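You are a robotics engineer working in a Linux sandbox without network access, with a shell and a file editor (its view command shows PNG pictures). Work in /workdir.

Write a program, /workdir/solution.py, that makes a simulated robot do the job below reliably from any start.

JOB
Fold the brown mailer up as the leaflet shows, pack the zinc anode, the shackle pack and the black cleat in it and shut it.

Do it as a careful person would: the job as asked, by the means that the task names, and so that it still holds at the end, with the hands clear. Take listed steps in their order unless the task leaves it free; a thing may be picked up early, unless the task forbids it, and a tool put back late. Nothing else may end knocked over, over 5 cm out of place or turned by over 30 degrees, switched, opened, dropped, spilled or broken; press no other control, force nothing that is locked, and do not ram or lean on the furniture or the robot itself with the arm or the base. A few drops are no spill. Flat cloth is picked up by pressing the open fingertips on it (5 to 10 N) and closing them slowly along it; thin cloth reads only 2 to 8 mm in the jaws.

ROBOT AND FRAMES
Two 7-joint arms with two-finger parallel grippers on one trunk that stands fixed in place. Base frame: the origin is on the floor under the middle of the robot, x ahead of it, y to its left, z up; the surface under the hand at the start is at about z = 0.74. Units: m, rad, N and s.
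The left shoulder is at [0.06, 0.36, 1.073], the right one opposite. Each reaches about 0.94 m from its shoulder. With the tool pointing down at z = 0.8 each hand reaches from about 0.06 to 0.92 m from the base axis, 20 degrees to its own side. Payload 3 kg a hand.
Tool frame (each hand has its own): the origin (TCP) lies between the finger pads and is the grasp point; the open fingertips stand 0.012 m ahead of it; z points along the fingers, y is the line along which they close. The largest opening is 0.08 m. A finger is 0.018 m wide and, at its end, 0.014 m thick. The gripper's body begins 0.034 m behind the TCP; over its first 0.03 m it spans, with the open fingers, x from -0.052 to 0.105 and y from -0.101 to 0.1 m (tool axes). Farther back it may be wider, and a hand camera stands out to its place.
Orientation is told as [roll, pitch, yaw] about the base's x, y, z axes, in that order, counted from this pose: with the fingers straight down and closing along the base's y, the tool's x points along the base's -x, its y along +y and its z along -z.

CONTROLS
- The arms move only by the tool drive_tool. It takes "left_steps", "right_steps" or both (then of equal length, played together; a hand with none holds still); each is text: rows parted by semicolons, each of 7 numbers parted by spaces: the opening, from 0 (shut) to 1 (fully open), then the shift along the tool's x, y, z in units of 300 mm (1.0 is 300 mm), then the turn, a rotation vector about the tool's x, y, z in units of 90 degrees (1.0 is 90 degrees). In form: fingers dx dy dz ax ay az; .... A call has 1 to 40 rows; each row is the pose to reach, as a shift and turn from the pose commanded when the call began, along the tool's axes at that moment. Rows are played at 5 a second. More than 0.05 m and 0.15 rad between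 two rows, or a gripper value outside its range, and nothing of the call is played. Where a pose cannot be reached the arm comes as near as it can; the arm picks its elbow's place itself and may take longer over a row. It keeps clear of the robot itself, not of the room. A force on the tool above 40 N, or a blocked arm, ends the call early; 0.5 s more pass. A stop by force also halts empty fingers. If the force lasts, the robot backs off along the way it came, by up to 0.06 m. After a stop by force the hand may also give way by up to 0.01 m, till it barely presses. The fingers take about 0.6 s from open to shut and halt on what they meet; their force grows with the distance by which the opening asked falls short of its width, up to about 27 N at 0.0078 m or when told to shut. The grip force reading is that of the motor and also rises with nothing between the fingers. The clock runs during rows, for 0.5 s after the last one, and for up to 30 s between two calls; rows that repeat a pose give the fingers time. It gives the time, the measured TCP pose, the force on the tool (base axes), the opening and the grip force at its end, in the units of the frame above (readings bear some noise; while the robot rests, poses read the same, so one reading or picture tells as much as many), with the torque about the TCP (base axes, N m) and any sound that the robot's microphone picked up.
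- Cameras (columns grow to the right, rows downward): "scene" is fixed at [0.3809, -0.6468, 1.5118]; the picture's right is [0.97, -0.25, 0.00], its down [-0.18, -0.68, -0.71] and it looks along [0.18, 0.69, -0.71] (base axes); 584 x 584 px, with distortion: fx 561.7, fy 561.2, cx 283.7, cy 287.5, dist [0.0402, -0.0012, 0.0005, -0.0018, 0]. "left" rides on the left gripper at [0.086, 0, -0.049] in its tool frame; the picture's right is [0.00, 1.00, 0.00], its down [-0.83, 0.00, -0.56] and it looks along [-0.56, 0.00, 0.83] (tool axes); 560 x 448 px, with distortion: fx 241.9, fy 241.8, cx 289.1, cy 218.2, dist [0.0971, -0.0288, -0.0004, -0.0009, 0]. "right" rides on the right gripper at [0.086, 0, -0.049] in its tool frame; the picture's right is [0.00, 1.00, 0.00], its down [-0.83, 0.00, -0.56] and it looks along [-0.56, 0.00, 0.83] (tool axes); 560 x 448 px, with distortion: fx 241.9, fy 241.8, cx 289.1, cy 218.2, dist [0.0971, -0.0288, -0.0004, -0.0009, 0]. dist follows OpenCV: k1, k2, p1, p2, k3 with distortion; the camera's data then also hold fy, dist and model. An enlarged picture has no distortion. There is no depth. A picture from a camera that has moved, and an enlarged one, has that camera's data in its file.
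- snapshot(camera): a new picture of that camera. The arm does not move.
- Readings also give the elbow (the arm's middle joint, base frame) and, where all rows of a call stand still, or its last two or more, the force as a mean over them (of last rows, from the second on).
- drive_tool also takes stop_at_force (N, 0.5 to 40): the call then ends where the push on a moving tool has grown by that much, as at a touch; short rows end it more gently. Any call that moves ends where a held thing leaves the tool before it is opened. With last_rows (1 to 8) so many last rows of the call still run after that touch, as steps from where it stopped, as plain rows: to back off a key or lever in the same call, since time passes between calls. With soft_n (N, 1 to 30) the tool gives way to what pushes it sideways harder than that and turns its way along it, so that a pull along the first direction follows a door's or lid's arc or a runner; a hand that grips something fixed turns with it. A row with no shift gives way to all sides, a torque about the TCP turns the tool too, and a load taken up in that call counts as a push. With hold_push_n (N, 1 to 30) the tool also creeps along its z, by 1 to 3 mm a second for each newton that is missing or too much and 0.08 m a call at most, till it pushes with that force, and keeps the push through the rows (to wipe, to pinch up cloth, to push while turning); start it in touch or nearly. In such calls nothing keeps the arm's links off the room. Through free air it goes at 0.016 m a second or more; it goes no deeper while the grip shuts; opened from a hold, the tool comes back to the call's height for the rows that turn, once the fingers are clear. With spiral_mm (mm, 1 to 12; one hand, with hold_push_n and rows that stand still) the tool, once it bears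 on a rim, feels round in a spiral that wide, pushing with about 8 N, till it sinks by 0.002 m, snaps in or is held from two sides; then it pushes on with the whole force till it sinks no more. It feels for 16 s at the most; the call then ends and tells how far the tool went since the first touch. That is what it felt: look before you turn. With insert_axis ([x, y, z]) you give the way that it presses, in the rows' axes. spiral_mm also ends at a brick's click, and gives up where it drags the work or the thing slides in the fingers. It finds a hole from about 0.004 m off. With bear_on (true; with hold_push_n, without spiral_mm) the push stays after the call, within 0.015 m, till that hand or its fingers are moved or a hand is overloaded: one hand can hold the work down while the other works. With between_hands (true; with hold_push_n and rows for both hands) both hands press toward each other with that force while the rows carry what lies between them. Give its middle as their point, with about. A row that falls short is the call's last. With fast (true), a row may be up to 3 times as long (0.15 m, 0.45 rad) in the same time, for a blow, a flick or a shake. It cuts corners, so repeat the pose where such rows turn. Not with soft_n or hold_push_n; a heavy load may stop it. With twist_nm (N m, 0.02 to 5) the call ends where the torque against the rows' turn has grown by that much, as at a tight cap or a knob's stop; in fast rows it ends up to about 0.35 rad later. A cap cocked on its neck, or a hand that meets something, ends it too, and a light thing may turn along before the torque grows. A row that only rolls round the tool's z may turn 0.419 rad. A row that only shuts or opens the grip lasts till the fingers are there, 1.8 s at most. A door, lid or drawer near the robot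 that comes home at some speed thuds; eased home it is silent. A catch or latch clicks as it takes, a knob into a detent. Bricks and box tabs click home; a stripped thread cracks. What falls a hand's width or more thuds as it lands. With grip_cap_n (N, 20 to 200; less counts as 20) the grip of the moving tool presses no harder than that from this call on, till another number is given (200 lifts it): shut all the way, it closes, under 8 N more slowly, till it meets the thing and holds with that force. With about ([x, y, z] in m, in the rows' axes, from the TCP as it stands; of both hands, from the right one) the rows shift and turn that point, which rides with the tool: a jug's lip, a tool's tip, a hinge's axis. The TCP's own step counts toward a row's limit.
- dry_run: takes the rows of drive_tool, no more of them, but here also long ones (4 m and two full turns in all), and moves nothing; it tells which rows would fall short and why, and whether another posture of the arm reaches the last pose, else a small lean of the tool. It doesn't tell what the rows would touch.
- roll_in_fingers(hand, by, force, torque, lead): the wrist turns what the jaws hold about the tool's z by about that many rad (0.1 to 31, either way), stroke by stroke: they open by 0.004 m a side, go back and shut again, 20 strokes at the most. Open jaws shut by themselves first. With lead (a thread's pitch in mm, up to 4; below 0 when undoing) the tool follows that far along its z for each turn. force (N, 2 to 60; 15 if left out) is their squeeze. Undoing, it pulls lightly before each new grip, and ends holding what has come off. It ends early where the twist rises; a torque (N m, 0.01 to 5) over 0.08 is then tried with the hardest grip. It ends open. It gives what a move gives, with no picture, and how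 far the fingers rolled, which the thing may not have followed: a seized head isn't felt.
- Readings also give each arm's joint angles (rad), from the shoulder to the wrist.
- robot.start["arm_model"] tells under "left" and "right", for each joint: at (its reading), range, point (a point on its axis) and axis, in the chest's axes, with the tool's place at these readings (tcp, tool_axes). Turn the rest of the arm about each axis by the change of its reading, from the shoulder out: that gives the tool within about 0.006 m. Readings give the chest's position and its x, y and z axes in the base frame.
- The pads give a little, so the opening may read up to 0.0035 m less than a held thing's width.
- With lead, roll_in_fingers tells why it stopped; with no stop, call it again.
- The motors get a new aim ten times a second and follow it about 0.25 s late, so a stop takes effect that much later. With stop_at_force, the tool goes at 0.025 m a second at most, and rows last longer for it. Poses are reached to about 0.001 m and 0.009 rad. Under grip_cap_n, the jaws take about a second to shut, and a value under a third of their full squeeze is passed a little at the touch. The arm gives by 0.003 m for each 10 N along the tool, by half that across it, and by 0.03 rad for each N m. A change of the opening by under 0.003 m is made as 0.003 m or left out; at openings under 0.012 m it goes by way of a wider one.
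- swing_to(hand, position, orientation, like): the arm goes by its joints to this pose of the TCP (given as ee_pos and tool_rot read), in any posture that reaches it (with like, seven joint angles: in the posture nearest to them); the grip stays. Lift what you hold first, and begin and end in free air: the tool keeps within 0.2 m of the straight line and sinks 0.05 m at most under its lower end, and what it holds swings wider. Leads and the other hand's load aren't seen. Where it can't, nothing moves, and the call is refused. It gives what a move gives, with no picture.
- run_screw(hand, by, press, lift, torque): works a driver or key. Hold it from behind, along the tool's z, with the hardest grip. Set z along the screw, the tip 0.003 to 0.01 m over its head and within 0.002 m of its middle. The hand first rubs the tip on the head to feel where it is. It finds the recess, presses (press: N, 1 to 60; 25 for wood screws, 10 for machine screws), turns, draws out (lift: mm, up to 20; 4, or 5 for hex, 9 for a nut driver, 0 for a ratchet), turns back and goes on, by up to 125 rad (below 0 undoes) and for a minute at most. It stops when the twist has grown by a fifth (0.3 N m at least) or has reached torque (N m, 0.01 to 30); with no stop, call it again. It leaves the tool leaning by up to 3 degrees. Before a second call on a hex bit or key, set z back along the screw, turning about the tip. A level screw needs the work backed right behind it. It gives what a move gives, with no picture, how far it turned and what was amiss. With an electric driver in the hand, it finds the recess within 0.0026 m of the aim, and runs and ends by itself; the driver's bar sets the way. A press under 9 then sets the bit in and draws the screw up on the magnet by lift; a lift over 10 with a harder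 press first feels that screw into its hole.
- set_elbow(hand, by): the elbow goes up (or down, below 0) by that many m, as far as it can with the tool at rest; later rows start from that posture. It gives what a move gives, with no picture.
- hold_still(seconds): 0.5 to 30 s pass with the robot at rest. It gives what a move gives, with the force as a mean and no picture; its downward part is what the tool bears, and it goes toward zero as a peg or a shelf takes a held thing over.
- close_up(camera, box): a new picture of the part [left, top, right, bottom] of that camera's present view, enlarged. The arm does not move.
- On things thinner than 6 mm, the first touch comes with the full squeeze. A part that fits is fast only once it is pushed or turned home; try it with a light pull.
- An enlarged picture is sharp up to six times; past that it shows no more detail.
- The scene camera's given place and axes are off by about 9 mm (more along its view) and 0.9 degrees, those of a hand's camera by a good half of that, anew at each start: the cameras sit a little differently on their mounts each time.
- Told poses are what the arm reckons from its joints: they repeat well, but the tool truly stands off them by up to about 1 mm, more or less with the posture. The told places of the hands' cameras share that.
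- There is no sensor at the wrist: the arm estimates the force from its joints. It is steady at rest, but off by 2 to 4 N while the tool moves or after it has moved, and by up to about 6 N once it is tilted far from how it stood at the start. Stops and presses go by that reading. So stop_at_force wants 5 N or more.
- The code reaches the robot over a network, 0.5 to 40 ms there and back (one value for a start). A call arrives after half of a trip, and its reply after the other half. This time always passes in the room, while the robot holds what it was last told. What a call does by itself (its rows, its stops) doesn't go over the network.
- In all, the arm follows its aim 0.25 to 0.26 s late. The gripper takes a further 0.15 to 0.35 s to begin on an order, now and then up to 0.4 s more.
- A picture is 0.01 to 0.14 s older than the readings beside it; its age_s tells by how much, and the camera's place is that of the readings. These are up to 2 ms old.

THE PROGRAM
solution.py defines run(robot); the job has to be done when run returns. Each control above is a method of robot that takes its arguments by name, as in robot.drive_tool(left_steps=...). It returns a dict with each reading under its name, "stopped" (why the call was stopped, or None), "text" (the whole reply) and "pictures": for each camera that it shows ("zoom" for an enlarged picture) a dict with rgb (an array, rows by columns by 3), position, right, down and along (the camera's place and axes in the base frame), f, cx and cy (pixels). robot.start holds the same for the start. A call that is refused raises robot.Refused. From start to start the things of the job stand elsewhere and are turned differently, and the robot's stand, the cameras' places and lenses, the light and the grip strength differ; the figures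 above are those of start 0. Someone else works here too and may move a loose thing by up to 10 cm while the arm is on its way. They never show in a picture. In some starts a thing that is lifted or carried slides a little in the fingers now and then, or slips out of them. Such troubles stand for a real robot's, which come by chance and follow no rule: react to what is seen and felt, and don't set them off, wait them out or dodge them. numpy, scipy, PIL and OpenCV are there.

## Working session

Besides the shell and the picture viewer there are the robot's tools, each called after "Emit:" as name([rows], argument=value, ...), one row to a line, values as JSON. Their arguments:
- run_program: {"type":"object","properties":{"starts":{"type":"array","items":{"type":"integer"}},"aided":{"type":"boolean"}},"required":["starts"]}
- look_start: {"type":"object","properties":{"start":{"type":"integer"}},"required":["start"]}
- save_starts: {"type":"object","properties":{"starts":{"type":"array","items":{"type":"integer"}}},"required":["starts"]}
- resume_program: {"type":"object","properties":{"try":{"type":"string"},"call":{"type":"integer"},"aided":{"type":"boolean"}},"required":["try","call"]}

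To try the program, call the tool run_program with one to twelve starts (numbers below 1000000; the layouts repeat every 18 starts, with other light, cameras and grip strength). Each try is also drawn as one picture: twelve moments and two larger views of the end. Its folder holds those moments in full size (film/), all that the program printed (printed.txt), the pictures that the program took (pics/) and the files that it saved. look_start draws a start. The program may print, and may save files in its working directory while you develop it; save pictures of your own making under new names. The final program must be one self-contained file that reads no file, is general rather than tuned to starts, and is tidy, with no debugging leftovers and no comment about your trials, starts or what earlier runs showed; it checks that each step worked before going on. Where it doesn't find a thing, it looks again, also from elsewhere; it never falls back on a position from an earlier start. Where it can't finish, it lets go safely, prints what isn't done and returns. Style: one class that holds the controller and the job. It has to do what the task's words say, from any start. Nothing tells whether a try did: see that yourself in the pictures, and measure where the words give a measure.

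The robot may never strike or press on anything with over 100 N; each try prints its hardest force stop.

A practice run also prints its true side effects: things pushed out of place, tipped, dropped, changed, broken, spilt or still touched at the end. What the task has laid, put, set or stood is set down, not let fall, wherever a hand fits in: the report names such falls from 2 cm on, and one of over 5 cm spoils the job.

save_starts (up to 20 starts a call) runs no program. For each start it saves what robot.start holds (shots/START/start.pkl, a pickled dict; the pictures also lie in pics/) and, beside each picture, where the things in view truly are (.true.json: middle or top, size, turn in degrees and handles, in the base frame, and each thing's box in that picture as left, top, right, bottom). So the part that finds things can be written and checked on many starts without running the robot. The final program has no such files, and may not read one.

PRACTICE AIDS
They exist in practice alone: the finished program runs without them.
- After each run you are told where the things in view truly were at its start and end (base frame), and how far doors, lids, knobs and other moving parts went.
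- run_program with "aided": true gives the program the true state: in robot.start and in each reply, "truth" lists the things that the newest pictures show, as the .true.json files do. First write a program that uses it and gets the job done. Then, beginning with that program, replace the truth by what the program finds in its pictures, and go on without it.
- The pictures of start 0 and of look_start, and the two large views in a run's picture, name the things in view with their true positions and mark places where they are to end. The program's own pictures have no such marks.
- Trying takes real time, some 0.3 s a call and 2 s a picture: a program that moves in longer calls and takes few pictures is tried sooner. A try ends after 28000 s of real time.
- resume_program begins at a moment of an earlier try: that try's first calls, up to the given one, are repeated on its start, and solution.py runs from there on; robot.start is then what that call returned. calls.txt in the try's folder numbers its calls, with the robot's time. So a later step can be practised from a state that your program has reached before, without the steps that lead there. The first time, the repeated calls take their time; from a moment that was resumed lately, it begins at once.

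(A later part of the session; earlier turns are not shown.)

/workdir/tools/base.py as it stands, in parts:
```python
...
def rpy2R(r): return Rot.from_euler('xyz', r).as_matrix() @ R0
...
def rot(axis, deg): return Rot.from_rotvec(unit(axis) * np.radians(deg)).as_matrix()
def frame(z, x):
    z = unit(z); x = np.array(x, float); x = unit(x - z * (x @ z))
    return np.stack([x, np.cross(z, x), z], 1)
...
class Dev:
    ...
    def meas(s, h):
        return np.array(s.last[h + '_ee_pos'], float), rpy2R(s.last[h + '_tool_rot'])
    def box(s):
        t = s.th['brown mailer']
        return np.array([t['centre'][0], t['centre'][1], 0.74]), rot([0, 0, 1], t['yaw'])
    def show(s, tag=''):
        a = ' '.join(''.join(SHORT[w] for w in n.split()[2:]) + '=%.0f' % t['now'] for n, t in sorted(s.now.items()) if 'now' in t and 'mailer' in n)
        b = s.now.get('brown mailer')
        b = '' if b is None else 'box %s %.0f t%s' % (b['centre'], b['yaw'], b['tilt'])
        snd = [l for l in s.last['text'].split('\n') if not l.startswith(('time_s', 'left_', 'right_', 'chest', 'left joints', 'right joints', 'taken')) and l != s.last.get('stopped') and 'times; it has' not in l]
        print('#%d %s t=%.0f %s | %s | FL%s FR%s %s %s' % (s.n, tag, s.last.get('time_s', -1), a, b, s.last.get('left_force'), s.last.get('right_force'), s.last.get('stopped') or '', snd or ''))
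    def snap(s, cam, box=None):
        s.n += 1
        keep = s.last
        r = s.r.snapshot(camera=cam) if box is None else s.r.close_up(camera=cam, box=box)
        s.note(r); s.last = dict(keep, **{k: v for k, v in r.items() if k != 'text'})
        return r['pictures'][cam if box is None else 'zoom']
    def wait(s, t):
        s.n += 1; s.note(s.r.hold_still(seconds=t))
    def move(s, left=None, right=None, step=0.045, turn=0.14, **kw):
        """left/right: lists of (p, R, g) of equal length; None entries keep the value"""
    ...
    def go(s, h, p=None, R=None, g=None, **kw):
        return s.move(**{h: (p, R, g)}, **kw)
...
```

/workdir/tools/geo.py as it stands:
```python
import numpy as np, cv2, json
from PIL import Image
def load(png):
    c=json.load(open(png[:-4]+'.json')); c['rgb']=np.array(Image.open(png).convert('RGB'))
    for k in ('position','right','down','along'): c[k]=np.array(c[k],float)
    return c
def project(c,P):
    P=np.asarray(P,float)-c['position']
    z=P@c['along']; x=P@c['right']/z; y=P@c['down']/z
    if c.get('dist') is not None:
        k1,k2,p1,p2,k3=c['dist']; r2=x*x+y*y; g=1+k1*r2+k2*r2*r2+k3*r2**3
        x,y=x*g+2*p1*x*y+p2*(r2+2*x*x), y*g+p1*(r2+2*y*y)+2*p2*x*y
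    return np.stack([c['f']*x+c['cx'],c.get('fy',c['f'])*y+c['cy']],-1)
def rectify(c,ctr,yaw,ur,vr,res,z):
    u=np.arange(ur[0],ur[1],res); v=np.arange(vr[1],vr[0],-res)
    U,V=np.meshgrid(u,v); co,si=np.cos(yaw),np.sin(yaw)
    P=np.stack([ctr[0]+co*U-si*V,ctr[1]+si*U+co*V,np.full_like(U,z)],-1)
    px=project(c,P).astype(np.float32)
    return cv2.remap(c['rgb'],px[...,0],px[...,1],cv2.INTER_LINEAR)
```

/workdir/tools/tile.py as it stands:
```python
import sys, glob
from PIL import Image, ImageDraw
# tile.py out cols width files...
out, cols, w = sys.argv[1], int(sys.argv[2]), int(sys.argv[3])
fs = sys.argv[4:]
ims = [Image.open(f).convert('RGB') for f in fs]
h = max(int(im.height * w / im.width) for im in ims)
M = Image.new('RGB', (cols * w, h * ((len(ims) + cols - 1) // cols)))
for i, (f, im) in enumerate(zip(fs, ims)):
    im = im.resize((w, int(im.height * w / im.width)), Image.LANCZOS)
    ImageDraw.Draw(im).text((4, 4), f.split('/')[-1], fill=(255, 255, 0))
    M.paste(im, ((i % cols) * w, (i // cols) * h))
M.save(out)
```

Emit:
run_program(starts=[15])

```text
start 15: the program ran to its end; ended at 25 s after 19 calls; force stops 2, the hardest at 47 N; side effects: none; picture: runs/009_start15/film.png
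truly, at the start (base frame, m): brown mailer middle [0.52, 0.006, 0.741], turned -91.0 degrees; zinc anode middle [0.544, 0.326, 0.748], turned 111.0 degrees; brown mailer inside top [0.524, 0.006, 0.743], turned -91.0 degrees; shackle pack middle [0.606, -0.294, 0.748], turned -60.0 degrees; black cleat middle [0.814, 0.291, 0.748], turned -176.0 degrees; brown mailer right outer wall middle [0.518, -0.119, 0.741], turned to -0.0 degrees (shut 90.0, open 0.0); brown mailer right wall top middle [0.517, -0.154, 0.741], turned to 0.0 degrees (shut 90.0, open 0.0); brown mailer right inner wall middle [0.517, -0.188, 0.741], turned to 0.0 degrees (shut 90.0, open 0.0); brown mailer right front ear middle [0.434, -0.106, 0.741], turned to -0.0 degrees (shut 90.0, open 0.0); brown mailer right back ear middle [0.602, -0.109, 0.741], turned to 0.0 degrees (shut 90.0, open 0.0); brown mailer front wall middle [0.435, 0.007, 0.741], turned to 0.0 degrees (shut 90.0, open 0.0); brown mailer left inner wall middle [0.523, 0.2, 0.741], turned to 0.0 degrees (shut 90.0, open 0.0); brown mailer back wall middle [0.605, 0.005, 0.741], turned to -0.0 degrees (shut 90.0, open 0.0); brown mailer left wall top middle [0.522, 0.166, 0.741], turned to 0.0 degrees (shut 90.0, open 0.0); brown mailer right lid wing middle [0.688, -0.102, 0.741], turned to 0.0 degrees (shut 90.0, open 0.0); red pouring cup middle [0.705, 0.448, 0.77], turned -90.0 degrees
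truly, at the end (base frame, m): brown mailer middle [0.52, 0.006, 0.741], turned -91.0 degrees; zinc anode middle [0.544, 0.326, 0.748], turned 111.0 degrees; brown mailer inside top [0.524, 0.006, 0.743], turned -91.0 degrees; shackle pack middle [0.606, -0.294, 0.748], turned -60.0 degrees; black cleat middle [0.814, 0.291, 0.748], turned -176.0 degrees; brown mailer back wall middle [0.605, 0.005, 0.741], turned to -0.0 degrees (shut 90.0, open 0.0); brown mailer right back ear middle [0.602, -0.109, 0.741], turned to 0.0 degrees (shut 90.0, open 0.0); brown mailer right outer wall middle [0.518, -0.119, 0.741], turned to -0.0 degrees (shut 90.0, open 0.0); brown mailer left back ear middle [0.606, 0.118, 0.741], turned to 0.0 degrees (shut 90.0, open 0.0); brown mailer left outer wall middle [0.522, 0.131, 0.741], turned to -0.0 degrees (shut 90.0, open 0.0); brown mailer front wall middle [0.435, 0.007, 0.741], turned to 0.0 degrees (shut 90.0, open 0.0); brown mailer lid middle [0.689, 0.003, 0.741], turned to -0.0 degrees (shut 90.0, open 0.0); brown mailer right wall top middle [0.517, -0.154, 0.741], turned to 0.0 degrees (shut 90.0, open 0.0); brown mailer right front ear middle [0.434, -0.106, 0.741], turned to -0.0 degrees (shut 90.0, open 0.0); brown mailer left wall top middle [0.522, 0.166, 0.741], turned to 0.0 degrees (shut 90.0, open 0.0); brown mailer left front ear middle [0.438, 0.121, 0.741], turned to -0.0 degrees (shut 90.0, open 0.0)
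truly, parts that move: brown mailer right outer wall turns from 90 (shut) to 0 (open) degrees: -0 at the start, -0 to -0 on the way, -0 at the end; brown mailer right wall top turns from 90 (shut) to 0 (open) degrees: 0 at the start, 0 to 0 on the way, 0 at the end; brown mailer right inner wall turns from 90 (shut) to 0 (open) degrees: 0 at the start, 0 to 0 on the way, 0 at the end; brown mailer right front ear turns from 90 (shut) to 0 (open) degrees: -0 at the start, -0 to -0 on the way, -0 at the end; brown mailer right back ear turns from 90 (shut) to 0 (open) degrees: 0 at the start, 0 to 0 on the way, 0 at the end; brown mailer front wall turns from 90 (shut) to 0 (open) degrees: 0 at the start, 0 to 0 on the way, 0 at the end; brown mailer left inner wall turns from 90 (shut) to 0 (open) degrees: 0 at the start, 0 to 0 on the way, 0 at the end; brown mailer back wall turns from 90 (shut) to 0 (open) degrees: -0 at the start, -0 to -0 on the way, -0 at the end
#1  t=3  |  | FL[0.5, 0.7, -0.2] FR[-2.3, 1.3, -0.3]  
{'stopped': None, 'text': 'every row is in reach', 'every row is in reach': '', 'pictures': {}}
0.12 [0.5497 0.1203 0.8999] [ 0.5492 -0.1199  0.9002]
#3  t=5  |  | FL[0.3, 0.7, -0.2] FR[-0.5, 0.2, -1.5]  
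0.1 [0.5496 0.1003 0.9   ] [ 0.5496 -0.1005  0.9   ]
#4  t=6  |  | FL[0.5, -0.1, 0.2] FR[-1.4, 0.6, -0.2]  
0.08 [0.5493 0.0798 0.9001] [ 0.5496 -0.0798  0.9   ]
#5  t=7  |  | FL[0.4, 0.1, 0.8] FR[-0.6, -0.9, -0.7]  
0.07 [0.5496 0.0696 0.9002] [ 0.5498 -0.0703  0.9001]
#6  t=8  |  | FL[0.0, 0.6, 0.8] FR[-1.5, -0.9, -0.3]  
0.06 [0.5497 0.0603 0.9   ] [ 0.5496 -0.0603  0.8999]
#7  t=9  |  | FL[0.7, 0.8, -0.1] FR[-1.3, 0.6, -1.2]  
0.05 [0.5499 0.0516 0.9001] [ 0.5501 -0.0515  0.9003]
#8  t=10  |  | FL[0.1, 5.3, 0.9] FR[-1.8, -4.4, -2.1]  
0.04 [0.5501 0.0516 0.9001] [ 0.5503 -0.0513  0.9005]
#9  t=11  |  | FL[0.5, 0.8, 0.8] FR[-2.1, 0.6, -1.3] stopped in row 1 (left hand): the arm was blocked (hand on the other arm); the commanded pose is now the measured one ['stops so far: 1']
10 [0.5554 0.0436 0.8972] [ 0.5536 -0.0371  0.8979]
#12  t=16  |  | FL[1.8, 0.5, -1.6] FR[0.0, 0.7, -1.3] stopped in row 14 (right hand): the force on the tool passed its limit at 42 N (the readings are from after the stop) (hand on the other arm); the commanded pose is now the measured one ['left hand out of reach, approached as far as the arm can: row 13 (row 13: the arm would meet the other arm; short by 0.007 m and 0.0 rad)', 'stops so far: 2, the hardest at 42 N']
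20 [0.5553 0.0306 0.8989] [ 0.5571 -0.0324  0.8985]
#15  t=21  |  | FL[0.6, 0.2, 0.4] FR[0.0, 2.2, -0.7] stopped in row 14 (left hand): the force on the tool passed its limit at 47 N (the readings are from after the stop) (hand on the other arm); the commanded pose is now the measured one ['stops so far: 3, the hardest at 47 N']
30 [0.5541 0.021  0.9001] [ 0.5543 -0.0201  0.9001]
#18  t=25  |  | FL[2.7, 23.5, 0.0] FR[-2.8, -22.9, -0.3]  ['stops so far: 3, the hardest at 47 N']
```

```bash
cd /workdir; cat tools/base.py > solution.py; cat >> solution.py <<'E'
def run(robot):
    d = Dev(robot)
    c, M = d.box()
    W = lambda u, v, w: c + M @ np.array([u, v, w])
    B = lambda h: (M.T @ (d.meas(h)[0] - c)) * 1000
    RD = frame([0, 0, -1], -M[:, 1])
    t = 40
    RL = rot(M[:, 0], -t) @ frame([0, 0, -1], M[:, 1])
    zl = 0.003 + 0.012 * np.cos(np.radians(t)) + 0.0085 * np.sin(np.radians(t))
    d.move(left=(W(0, 0.045, zl + 0.02), RL, 0), right=(W(0.03, -0.135, 0.025), RD, 0))
    d.snap('right'); d.show()
    d.move(left=(W(0, 0.045, zl + 0.001),), right=(W(0.03, -0.135, 0.0127), RD, 0), step=0.004); d.show('down')
    d.move(left=[(None,)]*5, hold_push_n=12, bear_on=True); d.show('bear')
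    print(B('left'), B('right'))
    L = 0.0625
    def arc(a, over):
        a = np.radians(a)
        return W(0.03, -0.054 - (L - over) * np.cos(a) - 0.0088, 0.0127 + (L - over) * np.sin(a))
    d.go('right', arc(0, 0.002), step=0.003); d.show('push'); print(B('right'))
    for a in (5, 10, 20, 30):
        d.go('right', arc(a, 0.002 + a * 0.00003), step=0.002); d.show('a%d' % a); print(B('right'))
    d.go('right', arc(30, -0.02)); d.show('released')
    d.wait(3); d.show()
    d.snap('scene'); d.snap('right')
    d.go('right', W(0.03, -0.135, 0.0127), step=0.01)
    for a in (45, 60, 75, 90, 105, 120):
        # the tip's leading corner under the wall, 45 mm from the crease
        pts = [(W(0.03, -0.054 - 0.045 * np.cos(np.radians(k)) - 0.0088 - 0.0014, 0.0127 + 0.045 * np.sin(np.radians(k))),) for k in range(int(d.th['brown mailer front wall']['now']) - 8, a + 1, 4)]
        d.move(right=pts, step=0.006); d.show('fold %d' % a)
        d.go('right', d.cmd['right'][0] - M[:, 1] * 0.05, step=0.01); d.show('released')
        d.wait(3); d.show()
    d.snap('scene'); d.snap('right')
    d.wait(20); d.show()
E
```

```text
(no output)
```

Emit:
run_program(starts=[5], aided=true)

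```text
start 5: the program ran to its end; ended at 80 s after 35 calls; force stops 6, the hardest at 40 N; side effects: parcel lid is still touched; picture: runs/010_start5/film.png
truly, at the start (base frame, m): brown mailer middle [0.52, -0.03, 0.741], turned 15.0 degrees; zinc anode middle [0.709, 0.176, 0.748], turned -131.0 degrees; brown mailer inside top [0.519, -0.026, 0.743], turned 15.0 degrees; shackle pack middle [0.663, -0.258, 0.748], turned 72.0 degrees; black cleat middle [0.568, 0.274, 0.748], turned 134.0 degrees; red pouring cup middle [0.655, 0.448, 0.77], turned -90.0 degrees; brown mailer front wall middle [0.542, -0.112, 0.741], turned to 0.0 degrees (shut 90.0, open 0.0); white vent tube middle [0.655, 0.502, 0.775], turned -90.0 degrees; brown mailer left front ear middle [0.432, -0.141, 0.741], turned to -0.0 degrees (shut 90.0, open 0.0); wing nut middle [0.575, 0.48, 0.751], turned -75.0 degrees; brown mailer right front ear middle [0.652, -0.081, 0.741], turned to -0.0 degrees (shut 90.0, open 0.0); wing nut middle [0.515, 0.48, 0.751], turned -90.0 degrees; brown mailer left outer wall middle [0.399, -0.062, 0.741], turned to -0.0 degrees (shut 90.0, open 0.0); brown mailer left wall top middle [0.365, -0.071, 0.741], turned to -0.0 degrees (shut 90.0, open 0.0); drilled block middle [0.655, 0.52, 0.749], turned -90.0 degrees; brown mailer right lid wing middle [0.577, 0.161, 0.741], turned to 0.0 degrees (shut 90.0, open 0.0)
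truly, at the end (base frame, m): brown mailer middle [0.521, -0.027, 0.742], turned 15.0 degrees; zinc anode middle [0.709, 0.176, 0.748], turned -131.0 degrees; shackle pack middle [0.665, -0.26, 0.748], turned 77.0 degrees; black cleat middle [0.568, 0.274, 0.748], turned 134.0 degrees; brown mailer back wall middle [0.498, 0.056, 0.742], turned to -0.1 degrees (shut 90.0, open 0.0); brown mailer left back ear middle [0.389, 0.024, 0.742], turned to 0.1 degrees (shut 90.0, open 0.0); brown mailer right back ear middle [0.608, 0.084, 0.742], turned to 0.1 degrees (shut 90.0, open 0.0); brown mailer lid middle [0.476, 0.136, 0.741], turned to 0.1 degrees (shut 90.0, open 0.0); brown mailer front wall middle [0.543, -0.109, 0.742], turned to 0.4 degrees (shut 90.0, open 0.0); brown mailer left outer wall middle [0.4, -0.06, 0.742], turned to 0.0 degrees (shut 90.0, open 0.0); brown mailer right outer wall middle [0.641, 0.006, 0.742], turned to 0.0 degrees (shut 90.0, open 0.0); brown mailer left lid wing middle [0.375, 0.109, 0.742], turned to 0.1 degrees (shut 90.0, open 0.0); brown mailer left wall top middle [0.367, -0.069, 0.742], turned to -0.0 degrees (shut 90.0, open 0.0); brown mailer right lid wing middle [0.577, 0.164, 0.742], turned to 0.1 degrees (shut 90.0, open 0.0); brown mailer right wall top middle [0.675, 0.015, 0.742], turned to -0.0 degrees (shut 90.0, open 0.0); brown mailer left front ear middle [0.433, -0.138, 0.742], turned to -0.0 degrees (shut 90.0, open 0.0)
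truly, parts that move: brown mailer front wall turns from 90 (shut) to 0 (open) degrees: 0 at the start, 0 to 4.3 on the way, 0.4 at the end; brown mailer left front ear turns from 90 (shut) to 0 (open) degrees: -0 at the start, -0 to -0 on the way, -0 at the end; brown mailer right front ear turns from 90 (shut) to 0 (open) degrees: -0 at the start, -0 to -0 on the way, -0 at the end; brown mailer left outer wall turns from 90 (shut) to 0 (open) degrees: -0 at the start, -0 to -0 on the way, 0 at the end; brown mailer left wall top turns from 90 (shut) to 0 (open) degrees: -0 at the start, -0 to -0 on the way, -0 at the end; brown mailer right lid wing turns from 90 (shut) to 0 (open) degrees: 0 at the start, 0 to 0.1 on the way, 0.1 at the end; brown mailer back wall turns from 90 (shut) to 0 (open) degrees: -0 at the start, -0.1 to 7.3 on the way, -0.1 at the end; brown mailer left back ear turns from 90 (shut) to 0 (open) degrees: 0 at the start, 0 to 0.1 on the way, 0.1 at the end
21, -0.027, 0.742] 15 t0 | FL[-1.9, 0.4, 1.8] FR[-0.7, -0.1, 0.3] stopped in row 7 (right hand): the force on the tool passed its limit at 40 N (the readings are from after the stop); the commanded pose is now the measured one ['stops so far: 4, the hardest at 40 N']
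#25 released t=42 Bw=-0 Fw=0 LBe=0 LFe=-0 Llidwg=0 Low=-0 Lwt=-0 lid=0 RBe=0 Rlidwg=0 Row=0 Rwt=-0 | box [0.521, -0.027, 0.742] 15 t0 | FL[-1.7, 0.3, 1.6] FR[0.5, 2.5, -0.6]  ['stops so far: 4, the hardest at 40 N']
#26  t=45 Bw=-0 Fw=0 LBe=0 LFe=-0 Llidwg=0 Low=-0 Lwt=-0 lid=0 RBe=0 Rlidwg=0 Row=0 Rwt=-0 | box [0.521, -0.027, 0.742] 15 t0 | FL[-1.9, 0.2, 1.7] FR[0.4, 2.5, -0.6]  ['stops so far: 4, the hardest at 40 N']
#27 fold 105 t=47 Bw=-0 Fw=0 LBe=0 LFe=-0 Llidwg=0 Low=0 Lwt=-0 lid=0 RBe=0 Rlidwg=0 Row=0 Rwt=-0 | box [0.521, -0.027, 0.742] 15 t0 | FL[-2.4, -0.5, 1.1] FR[0.0, -0.9, -0.2] stopped in row 7 (right hand): the force on the tool passed its limit at 40 N (the readings are from after the stop); the commanded pose is now the measured one ['stops so far: 5, the hardest at 40 N']
#28 released t=49 Bw=-0 Fw=0 LBe=0 LFe=-0 Llidwg=0 Low=0 Lwt=-0 lid=0 RBe=0 Rlidwg=0 Row=0 Rwt=-0 | box [0.521, -0.027, 0.742] 15 t0 | FL[-2.2, 0.0, 1.2] FR[0.3, 2.6, -1.4]  ['stops so far: 5, the hardest at 40 N']
#29  t=52 Bw=-0 Fw=0 LBe=0 LFe=-0 Llidwg=0 Low=0 Lwt=-0 lid=0 RBe=0 Rlidwg=0 Row=0 Rwt=-0 | box [0.521, -0.027, 0.742] 15 t0 | FL[-2.0, -0.3, 1.0] FR[0.2, 2.6, -1.3]  ['stops so far: 5, the hardest at 40 N']
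#30 fold 120 t=54 Bw=-0 Fw=0 LBe=0 LFe=-0 Llidwg=0 Low=0 Lwt=-0 lid=0 RBe=0 Rlidwg=0 Row=0 Rwt=-0 | box [0.521, -0.027, 0.742] 15 t0 | FL[-1.8, -0.9, 0.9] FR[-0.1, -1.4, 1.7] stopped in row 7 (right hand): the force on the tool passed its limit at 40 N (the readings are from after the stop); the commanded pose is now the measured one ['stops so far: 6, the hardest at 40 N']
#31 released t=56 Bw=-0 Fw=0 LBe=0 LFe=-0 Llidwg=0 Low=0 Lwt=-0 lid=0 RBe=0 Rlidwg=0 Row=0 Rwt=-0 | box [0.521, -0.027, 0.742] 15 t0 | FL[-1.7, -0.3, 0.8] FR[0.3, 1.8, 1.1]  ['stops so far: 6, the hardest at 40 N']
#32  t=59 Bw=-0 Fw=0 LBe=0 LFe=-0 Llidwg=0 Low=0 Lwt=-0 lid=0 RBe=0 Rlidwg=0 Row=0 Rwt=-0 | box [0.521, -0.027, 0.742] 15 t0 | FL[-1.6, -0.7, 1.0] FR[0.4, 1.5, -0.1]  ['stops so far: 6, the hardest at 40 N']
#35  t=80 Bw=-0 Fw=0 LBe=0 LFe=-0 Llidwg=0 Low=0 Lwt=-0 lid=0 RBe=0 Rlidwg=0 Row=0 Rwt=-0 | box [0.521, -0.027, 0.742] 15 t0 | FL[-1.5, -0.6, 1.1] FR[0.6, 1.7, -0.1]  ['stops so far: 6, the hardest at 40 N']
```

```bash
cd /workdir; head -20 runs/010_start5/printed.txt | cut -c1-330; python3 tools/tile.py view/a.png 3 560 runs/010_start5/pics/0[01][1-9]*.png
```

```text
#2  t=4 Bw=-0 Fw=0 LBe=0 LFe=-0 Llidwg=0 Low=-0 lid=-0 RBe=0 RFe=-0 Rlidwg=0 Row=-0 | box [0.52, -0.03, 0.741] 15 t0 | FL[-1.0, 0.1, 0.9] FR[1.2, 2.2, 0.2]  
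#3 down t=5 Bw=-0 Fw=-0 LBe=0 LFe=-0 Llidwg=0 Low=-0 lid=0 RBe=0 RFe=-0 Rlidwg=0 Row=-0 | box [0.52, -0.03, 0.742] 15 t0 | FL[-0.1, -2.6, 12.5] FR[2.4, 1.1, 0.1]  
#4 bear t=7 Bw=-0 Fw=-0 LBe=0 LFe=-0 Llidwg=0 Low=-0 lid=0 RBe=0 RFe=-0 Rlidwg=0 Row=-0 | box [0.52, -0.03, 0.742] 15 t0 | FL[-1.8, -0.3, 13.9] FR[2.4, 1.1, 0.2]  
[ 0.3936 43.5832 21.1   ] [  29.4757 -135.3405   12.5   ]
#5 push t=8 Bw=0 Fw=-0 LBe=0 LFe=-0 Llidwg=0 Low=-0 lid=0 RBe=0 RFe=-0 Rlidwg=0 Row=0 | box [0.52, -0.03, 0.742] 15 t0 | FL[-1.3, -0.5, 13.6] FR[4.7, -4.4, -0.4]  
[  29.9129 -125.2084   12.9   ]
#6 a5 t=9 Bw=1 Fw=-0 LBe=0 LFe=-0 Llidwg=0 Low=-0 lid=1 RBe=0 RFe=-0 Rlidwg=0 Row=0 | box [0.52, -0.03, 0.744] 15 t1 | FL[-1.7, -0.2, 14.0] FR[3.7, -4.6, -1.6]  
[  29.5007 -125.2015   17.6   ]
#7 a10 t=10 Bw=1 Fw=0 LBe=0 LFe=-0 Llidwg=0 Low=-0 lid=2 RBe=0 RFe=-0 Rlidwg=0 Row=-0 | box [0.52, -0.029, 0.746] 15 t3 | FL[-1.5, 0.2, 13.8] FR[2.5, -6.7, -2.6]  
[  30.1389 -124.7513   22.9   ]
#8 a20 t=12 Bw=4 Fw=2 LBe=0 LFe=-0 Llidwg=0 Low=-0 lid=1 RBe=0 RFe=-0 Rlidwg=0 Row=-0 | box [0.52, -0.029, 0.748] 15 t6 | FL[-1.5, 1.4, 15.6] FR[3.2, -11.4, -3.1]  
[  30.0114 -123.6819   33.4   ]
#9 a30 t=14 Bw=7 Fw=4 LBe=0 LFe=-0 Low=-0 lid=1 RBe=0 RFe=-0 Rlidwg=0 Row=-0 Rwt=-0 | box [0.52, -0.027, 0.75] 15 t8 | FL[-1.8, 2.6, 13.9] FR[3.7, -12.6, -0.7]  
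[  30.279  -120.7513   42.6   ]
#10 released t=15 Bw=-0 Fw=0 LBe=0 LFe=-0 Llidwg=0 Low=-0 lid=0 RBe=0 RFe=-0 Rlidwg=0 Row=-0 | box [0.52, -0.028, 0.742] 15 t0 | FL[-1.0, 1.4, 12.2] FR[0.4, -0.8, -0.9]  
#11  t=18 Bw=-0 Fw=0 LBe=0 LFe=-0 Llidwg=0 Low=-0 lid=0 RBe=0 RFe=-0 Rlidwg=0 Row=-0 | box [0.52, -0.028, 0.742] 15 t0 | FL[-1.8, 2.7, 13.2] FR[0.4, -1.1, -0.9]  
#15 fold 45 t=21 Bw=-0 Fw=0 LBe=0 LFe=-0 Llidwg=0 Low=0 Lwt=0 lid=0 RBe=0 RFe=-0 Rlidwg=0 Row=0 | box [0.521, -0.027, 0.742] 15 t0 | FL[-3.1, -0.3, 3.0] FR[0.0, -0.1, -1.3] stopped in row 4 (right hand): the force on the tool passed its limit at 40 N (the readings are from after the stop); the commanded pose is now the measured 
#16 released t=23 Bw=-0 Fw=0 LBe=0 Llidwg=0 Low=0 Lwt=-0 lid=0 RBe=0 RFe=-0 Rlidwg=0 Row=0 Rwt=-0 | box [0.521, -0.027, 0.742] 15 t0 | FL[-3.2, -0.5, 3.7] FR[0.4, 0.1, 1.2]  ['stops so far: 1, the hardest at 40 N']
#17  t=26 Bw=-0 Fw=0 LBe=0 Llidwg=0 Low=-0 Lwt=-0 lid=0 RBe=0 RFe=-0 Rlidwg=0 Row=0 Rwt=-0 | box [0.521, -0.027, 0.742] 15 t0 | FL[-3.2, -0.7, 3.8] FR[0.5, 0.2, 1.2]  ['stops so far: 1, the hardest at 40 N']
#18 fold 60 t=27 Bw=-0 Fw=0 LBe=0 LFe=-0 Llidwg=0 Low=-0 Lwt=-0 lid=0 RBe=0 RFe=-0 Rlidwg=0 Row=0 | box [0.521, -0.027, 0.742] 15 t0 | FL[-1.9, 0.2, 1.9] FR[-1.2, -0.2, 2.2] stopped in row 4 (right hand): the force on the tool passed its limit at 40 N (the readings are from after the stop); the commanded pose is now the measured
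```

View /workdir/view/a.png

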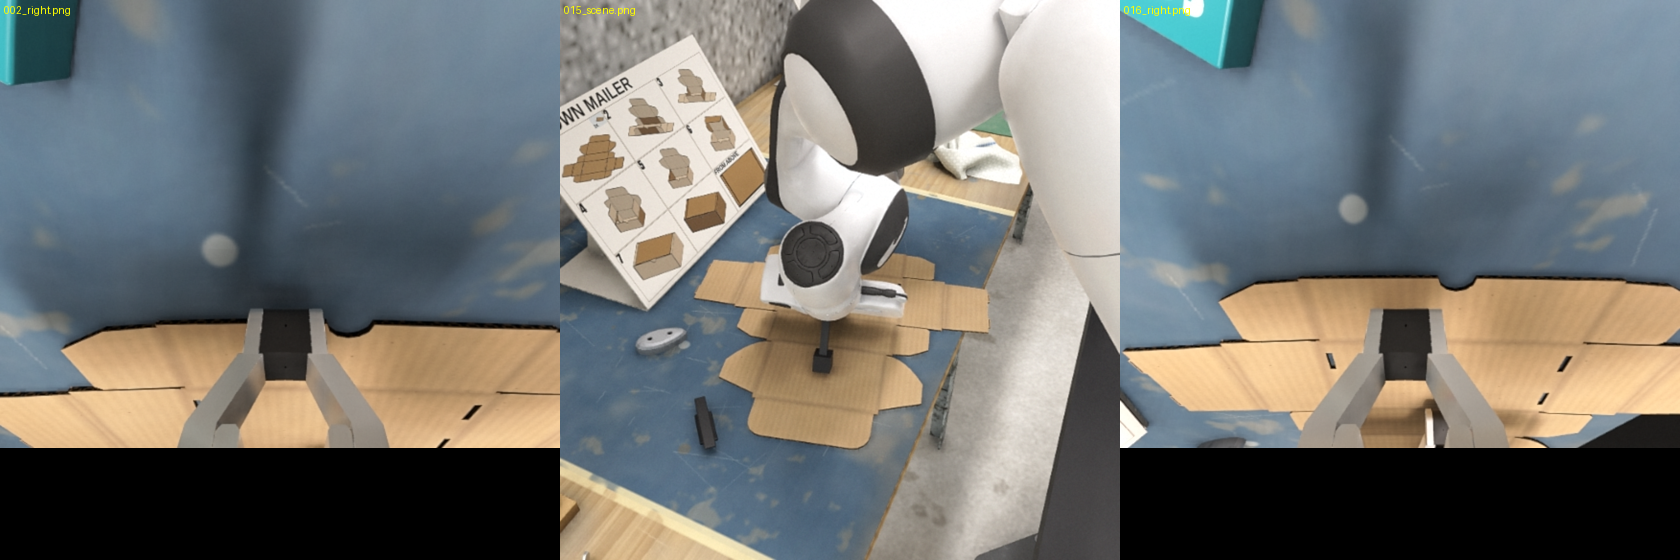

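```bash
cd /workdir; cat tools/base.py > solution.py; cat >> solution.py <<'E'
import pickle
def run(robot):
    d = Dev(robot)
    out = []
    RC = frame([0, 0.83, 0.56], [0, -0.56, 0.83])
    d.move(left=([0.6, 0.15, 1.0], rpy2R([0, 0, 0]), 0), right=([0.6, -0.22, 0.95], RC, 1))
    for yaw, g in ((0, 0), (-1.57, 0), (-1.57, 1)):
        d.move(left=[(None, rpy2R([0, 0, yaw]), g)] * 5)
        for z, box in ((0.95, [170, 110, 410, 302]), (0.89, [230, 170, 350, 266])):
            d.go('right', [0.6, -0.22, z])
            out.append((d.meas('left'), d.snap('right', box)))
    pickle.dump(out, open('hand.pkl', 'wb'))
E
```

```text
(no output)
```

Emit:
run_program(starts=[15], aided=true)

```text
start 15: the program ran to its end; ended at 17 s after 16 calls; force stops 0; side effects: none; picture: runs/011_start15/film.png
truly, at the start (base frame, m): brown mailer middle [0.52, 0.006, 0.741], turned -91.0 degrees; zinc anode middle [0.544, 0.326, 0.748], turned 111.0 degrees; brown mailer inside top [0.524, 0.006, 0.743], turned -91.0 degrees; shackle pack middle [0.606, -0.294, 0.748], turned -60.0 degrees; black cleat middle [0.814, 0.291, 0.748], turned -176.0 degrees; brown mailer right outer wall middle [0.518, -0.119, 0.741], turned to -0.0 degrees (shut 90.0, open 0.0); brown mailer right wall top middle [0.517, -0.154, 0.741], turned to 0.0 degrees (shut 90.0, open 0.0); brown mailer right inner wall middle [0.517, -0.188, 0.741], turned to 0.0 degrees (shut 90.0, open 0.0); brown mailer right front ear middle [0.434, -0.106, 0.741], turned to -0.0 degrees (shut 90.0, open 0.0); brown mailer right back ear middle [0.602, -0.109, 0.741], turned to 0.0 degrees (shut 90.0, open 0.0); brown mailer front wall middle [0.435, 0.007, 0.741], turned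 to 0.0 degrees (shut 90.0, open 0.0); brown mailer left inner wall middle [0.523, 0.2, 0.741], turned to 0.0 degrees (shut 90.0, open 0.0); brown mailer back wall middle [0.605, 0.005, 0.741], turned to -0.0 degrees (shut 90.0, open 0.0); brown mailer left wall top middle [0.522, 0.166, 0.741], turned to 0.0 degrees (shut 90.0, open 0.0); brown mailer right lid wing middle [0.688, -0.102, 0.741], turned to 0.0 degrees (shut 90.0, open 0.0); red pouring cup middle [0.705, 0.448, 0.77], turned -90.0 degrees
truly, at the end (base frame, m): brown mailer middle [0.52, 0.006, 0.741], turned -91.0 degrees; zinc anode middle [0.544, 0.326, 0.748], turned 111.0 degrees; brown mailer inside top [0.524, 0.006, 0.743], turned -91.0 degrees; black cleat middle [0.814, 0.291, 0.748], turned -176.0 degrees; brown mailer right back ear middle [0.602, -0.109, 0.741], turned to 0.0 degrees (shut 90.0, open 0.0); brown mailer right lid wing middle [0.688, -0.102, 0.741], turned to 0.0 degrees (shut 90.0, open 0.0); brown mailer left back ear middle [0.606, 0.118, 0.741], turned to 0.0 degrees (shut 90.0, open 0.0); brown mailer left wall top middle [0.522, 0.166, 0.741], turned to 0.0 degrees (shut 90.0, open 0.0); brown mailer left outer wall middle [0.522, 0.131, 0.741], turned to -0.0 degrees (shut 90.0, open 0.0); brown mailer left inner wall middle [0.523, 0.2, 0.741], turned to 0.0 degrees (shut 90.0, open 0.0); brown mailer left lid wing middle [0.691, 0.108, 0.741], turned to 0.0 degrees (shut 90.0, open 0.0); brown mailer back wall middle [0.605, 0.005, 0.741], turned to -0.0 degrees (shut 90.0, open 0.0); brown mailer lid middle [0.689, 0.003, 0.741], turned to -0.0 degrees (shut 90.0, open 0.0); brown mailer left front ear middle [0.438, 0.121, 0.741], turned to -0.0 degrees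 (shut 90.0, open 0.0); brown mailer tuck flap middle [0.769, 0.002, 0.741], turned to -0.0 degrees (shut 90.0, open 0.0); brown mailer front wall middle [0.435, 0.007, 0.741], turned to 0.0 degrees (shut 90.0, open 0.0)
truly, parts that move: brown mailer right outer wall turns from 90 (shut) to 0 (open) degrees: -0 at the start, -0 to -0 on the way, -0 at the end; brown mailer right wall top turns from 90 (shut) to 0 (open) degrees: 0 at the start, 0 to 0 on the way, 0 at the end; brown mailer right inner wall turns from 90 (shut) to 0 (open) degrees: 0 at the start, 0 to 0 on the way, 0 at the end; brown mailer right front ear turns from 90 (shut) to 0 (open) degrees: -0 at the start, -0 to -0 on the way, -0 at the end; brown mailer right back ear turns from 90 (shut) to 0 (open) degrees: 0 at the start, 0 to 0 on the way, 0 at the end; brown mailer front wall turns from 90 (shut) to 0 (open) degrees: 0 at the start, 0 to 0 on the way, 0 at the end; brown mailer left inner wall turns from 90 (shut) to 0 (open) degrees: 0 at the start, 0 to 0 on the way, 0 at the end; brown mailer back wall turns from 90 (shut) to 0 (open) degrees: -0 at the start, -0 to -0 on the way, -0 at the end
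```

```bash
cd /workdir; ls runs/011_start15/ runs/011_start15/pics; cat > tools/handview.py <<'E'
import sys, pickle; sys.path.insert(0,'tools')
from geo import *
import glob
out=pickle.load(open(glob.glob('runs/011_start15/**/hand.pkl',recursive=True)[0],'rb'))
ims=[]
for i,((p,R),c) in enumerate(out):
    ax=0 if i<2 else 1
    res=0.0006 if i%2==0 else 0.0003
    a=(np.arange(500)-250)*res; z=(np.arange(500)-430)*res
    A,Z=np.meshgrid(a,z)
    P=p+A[...,None]*R[:,ax]+Z[...,None]*R[:,2]
    px=project(c,P).astype(np.float32)
    im=cv2.remap(c['rgb'],px[...,0],px[...,1],cv2.INTER_LINEAR)
    st=20 if i%2==0 else 10
    for k in range(-260,200,st):
        x=int(250+k/1000/res); y=int(430+k/1000/res)
        cv2.line(im,(x,490),(x,500),(255,0,0)); cv2.putText(im,str(k),(x-10,486),0,0.33,(255,0,0))
        cv2.line(im,(0,y),(10,y),(255,0,0)); cv2.putText(im,str(k),(12,y+3),0,0.33,(255,0,0))
        for j in range(-260,200,st): cv2.circle(im,(x,int(430+j/1000/res)),1,(255,0,0),-1)
    ims.append(im)
Image.fromarray(np.vstack([np.hstack(ims[0::2]),np.hstack(ims[1::2])])).save('view/a.png')
E
python3 tools/handview.py
```

```text
runs/011_start15/:
calls.txt
film
film.png
hand.pkl
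pics
printed.txt
solution.py

runs/011_start15/pics:
000_left.json
000_left.png
000_right.json
000_right.png
000_scene.json
000_scene.png
005_zoom.json
005_zoom.png
007_zoom.json
007_zoom.png
011_zoom.json
011_zoom.png
013_zoom.json
013_zoom.png
016_zoom.json
016_zoom.png
019_zoom.json
019_zoom.png
```

View /workdir/view/a.png

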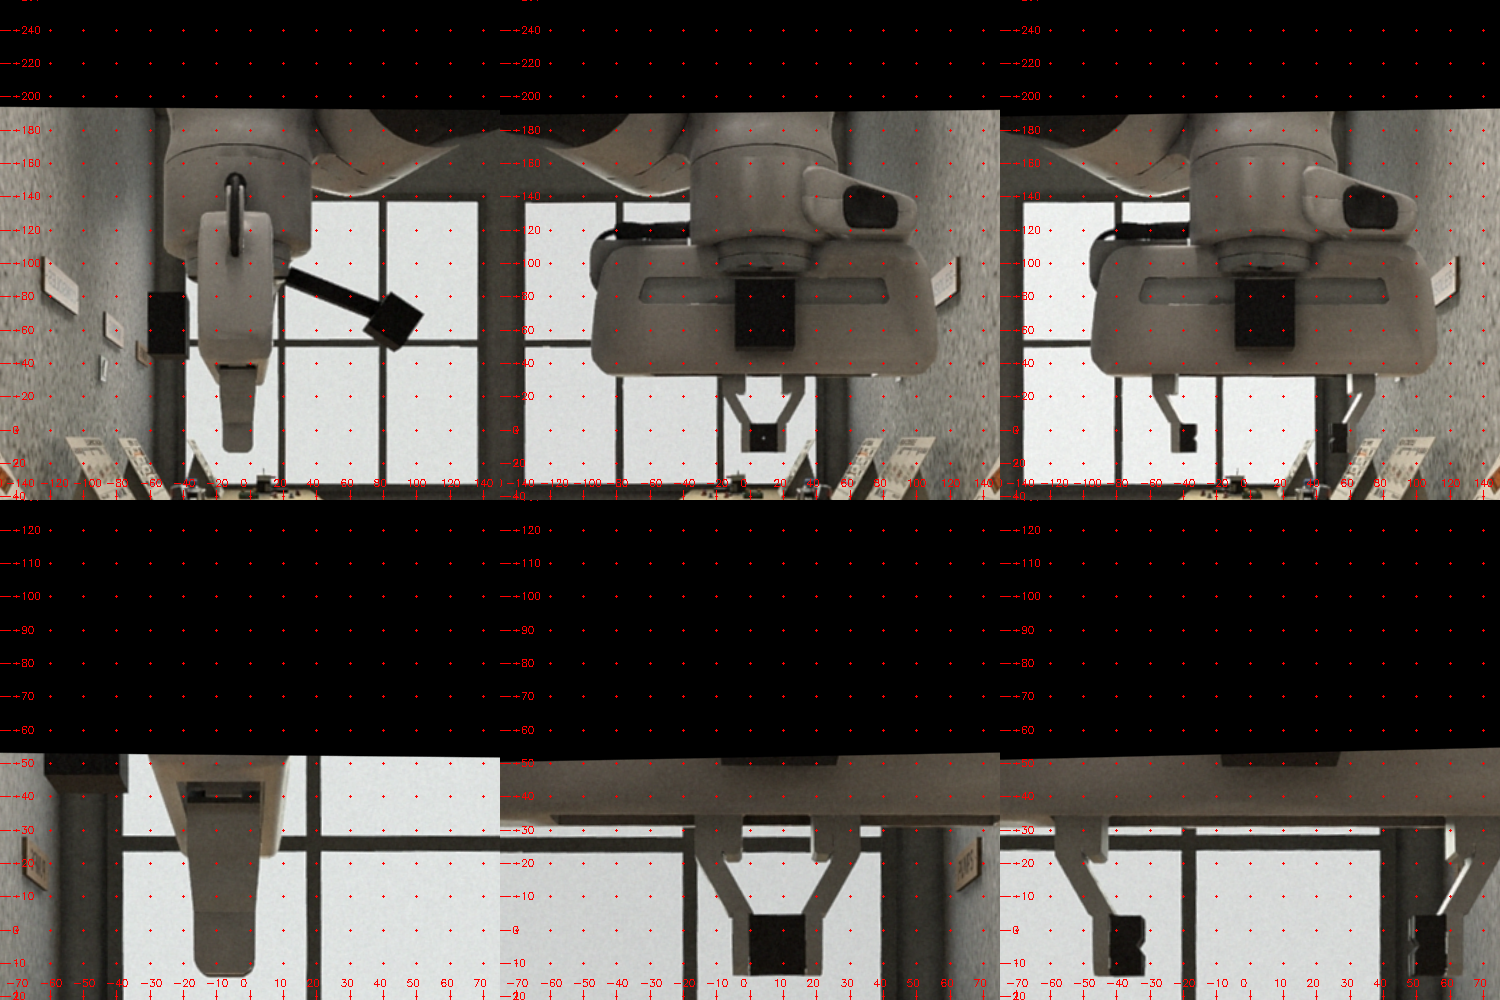

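```bash
cd /workdir; cat tools/base.py > solution.py; cat >> solution.py <<'E'
def run(robot):
    d = Dev(robot)
    c, M = d.box()
    W = lambda u, v, w: c + M @ np.array([u, v, w])
    B = lambda h: (M.T @ (d.meas(h)[0] - c)) * 1000
    RD = rot(M[:, 0], 0) @ frame([0, 0, -1], -M[:, 1])
    RL = rot(M[:, 0], -12) @ frame([0, 0, -1], M[:, 1])
    zl = 0.017
    U = -0.045
    d.move(left=(W(0.045, 0.02, zl + 0.02), RL, 0), right=(W(U, -0.135, 0.025), RD, 0))
    d.snap('right'); d.show()
    d.move(left=(W(0.045, 0.02, zl + 0.001),), right=(W(U, -0.135, 0.0127), RD, 0), step=0.004); d.show('down')
    d.move(left=[(None,)]*5, hold_push_n=15, bear_on=True); d.show('bear')
    print(B('left'), B('right'))
    L = 0.0625
    def arc(a, over):
        a = np.radians(a)
        return W(U, -0.054 - (L - over) * np.cos(a) - 0.0088, 0.0127 + (L - over) * np.sin(a))
    d.go('right', arc(0, 0.0015), step=0.003); d.show('push'); print(B('right'))
    for a in (5, 10, 20, 30, 40):
        d.go('right', arc(a, 0.0015 + a * 0.00003), step=0.002); d.show('a%d' % a); print(B('right'))
    d.go('right', arc(40, -0.02)); d.show('released')
    d.wait(3); d.show()
    d.snap('right')
    if d.th['brown mailer front wall']['now'] < 8: return
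    d.go('right', W(U, -0.135, 0.0127), step=0.01)
    for a in (45, 60, 75, 90, 105, 120):
        a0 = d.th['brown mailer front wall']['now']
        if a0 < 40:
            d.move(right=[(arc(max(0, a0 - 3), -0.01),), (arc(max(0, a0 - 3), 0.002),)] + [(arc(k, 0.003),) for k in np.arange(a0, min(a, 50) + 1, 3)], step=0.004); d.show('arc')
        if a > 50:
            pts = [(W(U, -0.054 - 0.045 * np.cos(np.radians(k)) - 0.0088 - 0.0014, 0.0127 + 0.045 * np.sin(np.radians(k))),) for k in range(int(max(a0 - 8, 50)), a + 1, 3)]
            d.move(right=pts, step=0.004)
        d.show('fold %d' % a)
        d.go('right', d.cmd['right'][0] - M[:, 1] * 0.05, step=0.01); d.show('released')
        d.wait(3); d.show()
    d.snap('scene'); d.snap('right')
    d.wait(20); d.show()
E
cat > tools/last.sh <<'E'
#!/bin/bash
ls -d /workdir/runs/* | tail -1
E
chmod +x tools/last.sh
```

```text
(no output)
```

Emit:
run_program(starts=[5], aided=true)

```text
start 5: the program ran to its end; ended at 20 s after 13 calls; force stops 0; side effects: parcel is still touched; picture: runs/012_start5/film.png
truly, at the start (base frame, m): brown mailer middle [0.52, -0.03, 0.741], turned 15.0 degrees; zinc anode middle [0.709, 0.176, 0.748], turned -131.0 degrees; brown mailer inside top [0.519, -0.026, 0.743], turned 15.0 degrees; shackle pack middle [0.663, -0.258, 0.748], turned 72.0 degrees; black cleat middle [0.568, 0.274, 0.748], turned 134.0 degrees; red pouring cup middle [0.655, 0.448, 0.77], turned -90.0 degrees; brown mailer front wall middle [0.542, -0.112, 0.741], turned to 0.0 degrees (shut 90.0, open 0.0); white vent tube middle [0.655, 0.502, 0.775], turned -90.0 degrees; brown mailer left front ear middle [0.432, -0.141, 0.741], turned to -0.0 degrees (shut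 90.0, open 0.0); wing nut middle [0.575, 0.48, 0.751], turned -75.0 degrees; brown mailer right front ear middle [0.652, -0.081, 0.741], turned to -0.0 degrees (shut 90.0, open 0.0); wing nut middle [0.515, 0.48, 0.751], turned -90.0 degrees; brown mailer left outer wall middle [0.399, -0.062, 0.741], turned to -0.0 degrees (shut 90.0, open 0.0); brown mailer left wall top middle [0.365, -0.071, 0.741], turned to -0.0 degrees (shut 90.0, open 0.0); drilled block middle [0.655, 0.52, 0.749], turned -90.0 degrees; brown mailer right lid wing middle [0.577, 0.161, 0.741], turned to 0.0 degrees (shut 90.0, open 0.0)
truly, at the end (base frame, m): brown mailer middle [0.521, -0.03, 0.741], turned 14.0 degrees; zinc anode middle [0.709, 0.176, 0.748], turned -131.0 degrees; brown mailer inside top [0.52, -0.026, 0.743], turned 14.0 degrees; black cleat middle [0.568, 0.274, 0.748], turned 134.0 degrees; brown mailer back wall middle [0.499, 0.053, 0.741], turned to 0.0 degrees (shut 90.0, open 0.0); brown mailer right outer wall middle [0.642, 0.001, 0.741], turned to 0.0 degrees (shut 90.0, open 0.0); brown mailer front wall middle [0.542, -0.112, 0.742], turned to 0.0 degrees (shut 90.0, open 0.0); brown mailer right back ear middle [0.61, 0.08, 0.742], turned to 0.0 degrees (shut 90.0, open 0.0); brown mailer left front ear middle [0.431, -0.14, 0.742], turned to 0.0 degrees (shut 90.0, open 0.0); brown mailer right wall top middle [0.675, 0.01, 0.742], turned to -0.0 degrees (shut 90.0, open 0.0); brown mailer right front ear middle [0.652, -0.083, 0.742], turned to 0.0 degrees (shut 90.0, open 0.0); brown mailer right inner wall middle [0.709, 0.018, 0.742], turned to -0.0 degrees (shut 90.0, open 0.0); brown mailer lid middle [0.479, 0.134, 0.742], turned to -0.0 degrees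 (shut 90.0, open 0.0); brown mailer right lid wing middle [0.581, 0.16, 0.742], turned to 0.0 degrees (shut 90.0, open 0.0); brown mailer left outer wall middle [0.399, -0.061, 0.742], turned to 0.0 degrees (shut 90.0, open 0.0); brown mailer left back ear middle [0.39, 0.023, 0.742], turned to 0.0 degrees (shut 90.0, open 0.0)
truly, parts that move: brown mailer front wall turns from 90 (shut) to 0 (open) degrees: 0 at the start, 0 to 7.3 on the way, 0 at the end; brown mailer left front ear turns from 90 (shut) to 0 (open) degrees: -0 at the start, -0 to -0 on the way, 0 at the end; brown mailer right front ear turns from 90 (shut) to 0 (open) degrees: -0 at the start, -0 to -0 on the way, 0 at the end; brown mailer left outer wall turns from 90 (shut) to 0 (open) degrees: -0 at the start, -0 to -0 on the way, 0 at the end; brown mailer left wall top turns from 90 (shut) to 0 (open) degrees: -0 at the start, -0 to -0 on the way, -0 at the end; brown mailer right lid wing turns from 90 (shut) to 0 (open) degrees: 0 at the start, 0 to 0 on the way, 0 at the end; brown mailer back wall turns from 90 (shut) to 0 (open) degrees: -0 at the start, -0 to -0 on the way, 0 at the end; brown mailer right outer wall turns from 90 (shut) to 0 (open) degrees: -0 at the start, -0 to -0 on the way, 0 at the end
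#2  t=3 Bw=-0 Fw=0 LFe=-0 Low=-0 lid=-0 RBe=0 RFe=-0 Riw=0 Rlidwg=0 Row=-0 Rwt=0 | box [0.52, -0.03, 0.741] 15 t0 | FL[-0.2, -0.2, 1.0] FR[1.3, 2.6, 0.9]  
#3 down t=5 Bw=-0 Fw=0 LFe=-0 Low=-0 lid=-0 RBe=0 RFe=-0 Riw=0 Rlidwg=0 Row=-0 Rwt=0 | box [0.52, -0.03, 0.741] 15 t0 | FL[0.3, -1.6, 0.7] FR[2.4, 0.3, 0.8]  
#4 bear t=6 Bw=0 Fw=0 LFe=-0 Low=0 lid=-0 RBe=0 RFe=0 Riw=-0 Rlidwg=0 Row=0 Rwt=-0 | box [0.521, -0.031, 0.741] 15 t0 | FL[-2.1, 2.6, 14.0] FR[2.3, 0.3, 0.8]  
[46.2532 18.4577 16.6   ] [ -45.2783 -134.9805   12.6   ]
#5 push t=8 Bw=0 Fw=-0 LFe=0 Low=0 lid=-0 RBe=0 RFe=0 Riw=-0 Rlidwg=0 Row=0 Rwt=-0 | box [0.521, -0.03, 0.741] 15 t0 | FL[-2.4, 3.3, 14.1] FR[4.3, -7.1, 1.7]  
[ -45.6277 -125.4658   13.2   ]
#6 a5 t=9 Bw=0 Fw=4 LFe=0 Low=0 lid=-0 RBe=0 RFe=0 Riw=-0 Rlidwg=0 Row=0 Rwt=-0 | box [0.521, -0.03, 0.741] 14 t0 | FL[-2.1, 3.4, 13.8] FR[2.0, -5.1, -2.2]  
[ -46.2262 -124.9949   17.2   ]
#7 a10 t=10 Bw=0 Fw=7 LFe=0 Low=0 lid=-0 RBe=0 RFe=0 Riw=-0 Rlidwg=0 Row=0 Rwt=-0 | box [0.52, -0.03, 0.741] 14 t0 | FL[-2.2, 3.4, 14.0] FR[1.0, -4.3, -2.7]  
[ -45.9743 -124.4412   22.4   ]
#8 a20 t=12 Bw=0 Fw=-0 LFe=0 Low=0 lid=-0 RBe=0 RFe=0 Riw=-0 Rlidwg=0 Row=0 Rwt=-0 | box [0.52, -0.03, 0.741] 14 t0 | FL[-2.1, 3.1, 13.9] FR[0.5, -0.8, -2.9]  
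[ -45.7755 -119.8357   33.6   ]
#9 a30 t=14 Bw=0 Fw=-0 LFe=0 Low=0 lid=-0 RBe=0 RFe=0 Riw=-0 Rlidwg=0 Row=0 Rwt=-0 | box [0.52, -0.03, 0.741] 14 t0 | FL[-2.1, 3.1, 13.8] FR[0.0, -0.1, -1.3]  
[ -45.8337 -114.6437   43.    ]
#10 a40 t=15 Bw=0 Fw=0 LFe=0 Low=0 lid=-0 RBe=0 RFe=0 Riw=-0 Rlidwg=0 Row=0 Rwt=-0 | box [0.521, -0.03, 0.741] 14 t0 | FL[-2.0, 2.6, 13.7] FR[0.8, -0.7, -2.6]  
[ -45.9488 -108.5048   51.2   ]
#11 released t=16 Bw=0 Fw=0 LFe=0 Low=0 lid=-0 RBe=0 RFe=0 Riw=-0 Rlidwg=0 Row=0 Rwt=-0 | box [0.521, -0.03, 0.741] 14 t0 | FL[-3.3, 4.2, 16.8] FR[1.9, 0.2, -0.8]  
#12  t=20 Bw=0 Fw=0 LFe=0 Low=0 lid=-0 RBe=0 RFe=0 Riw=-0 Rlidwg=0 Row=0 Rwt=-0 | box [0.521, -0.03, 0.741] 14 t0 | FL[-2.1, 2.4, 13.8] FR[1.9, 0.0, -0.9]
```

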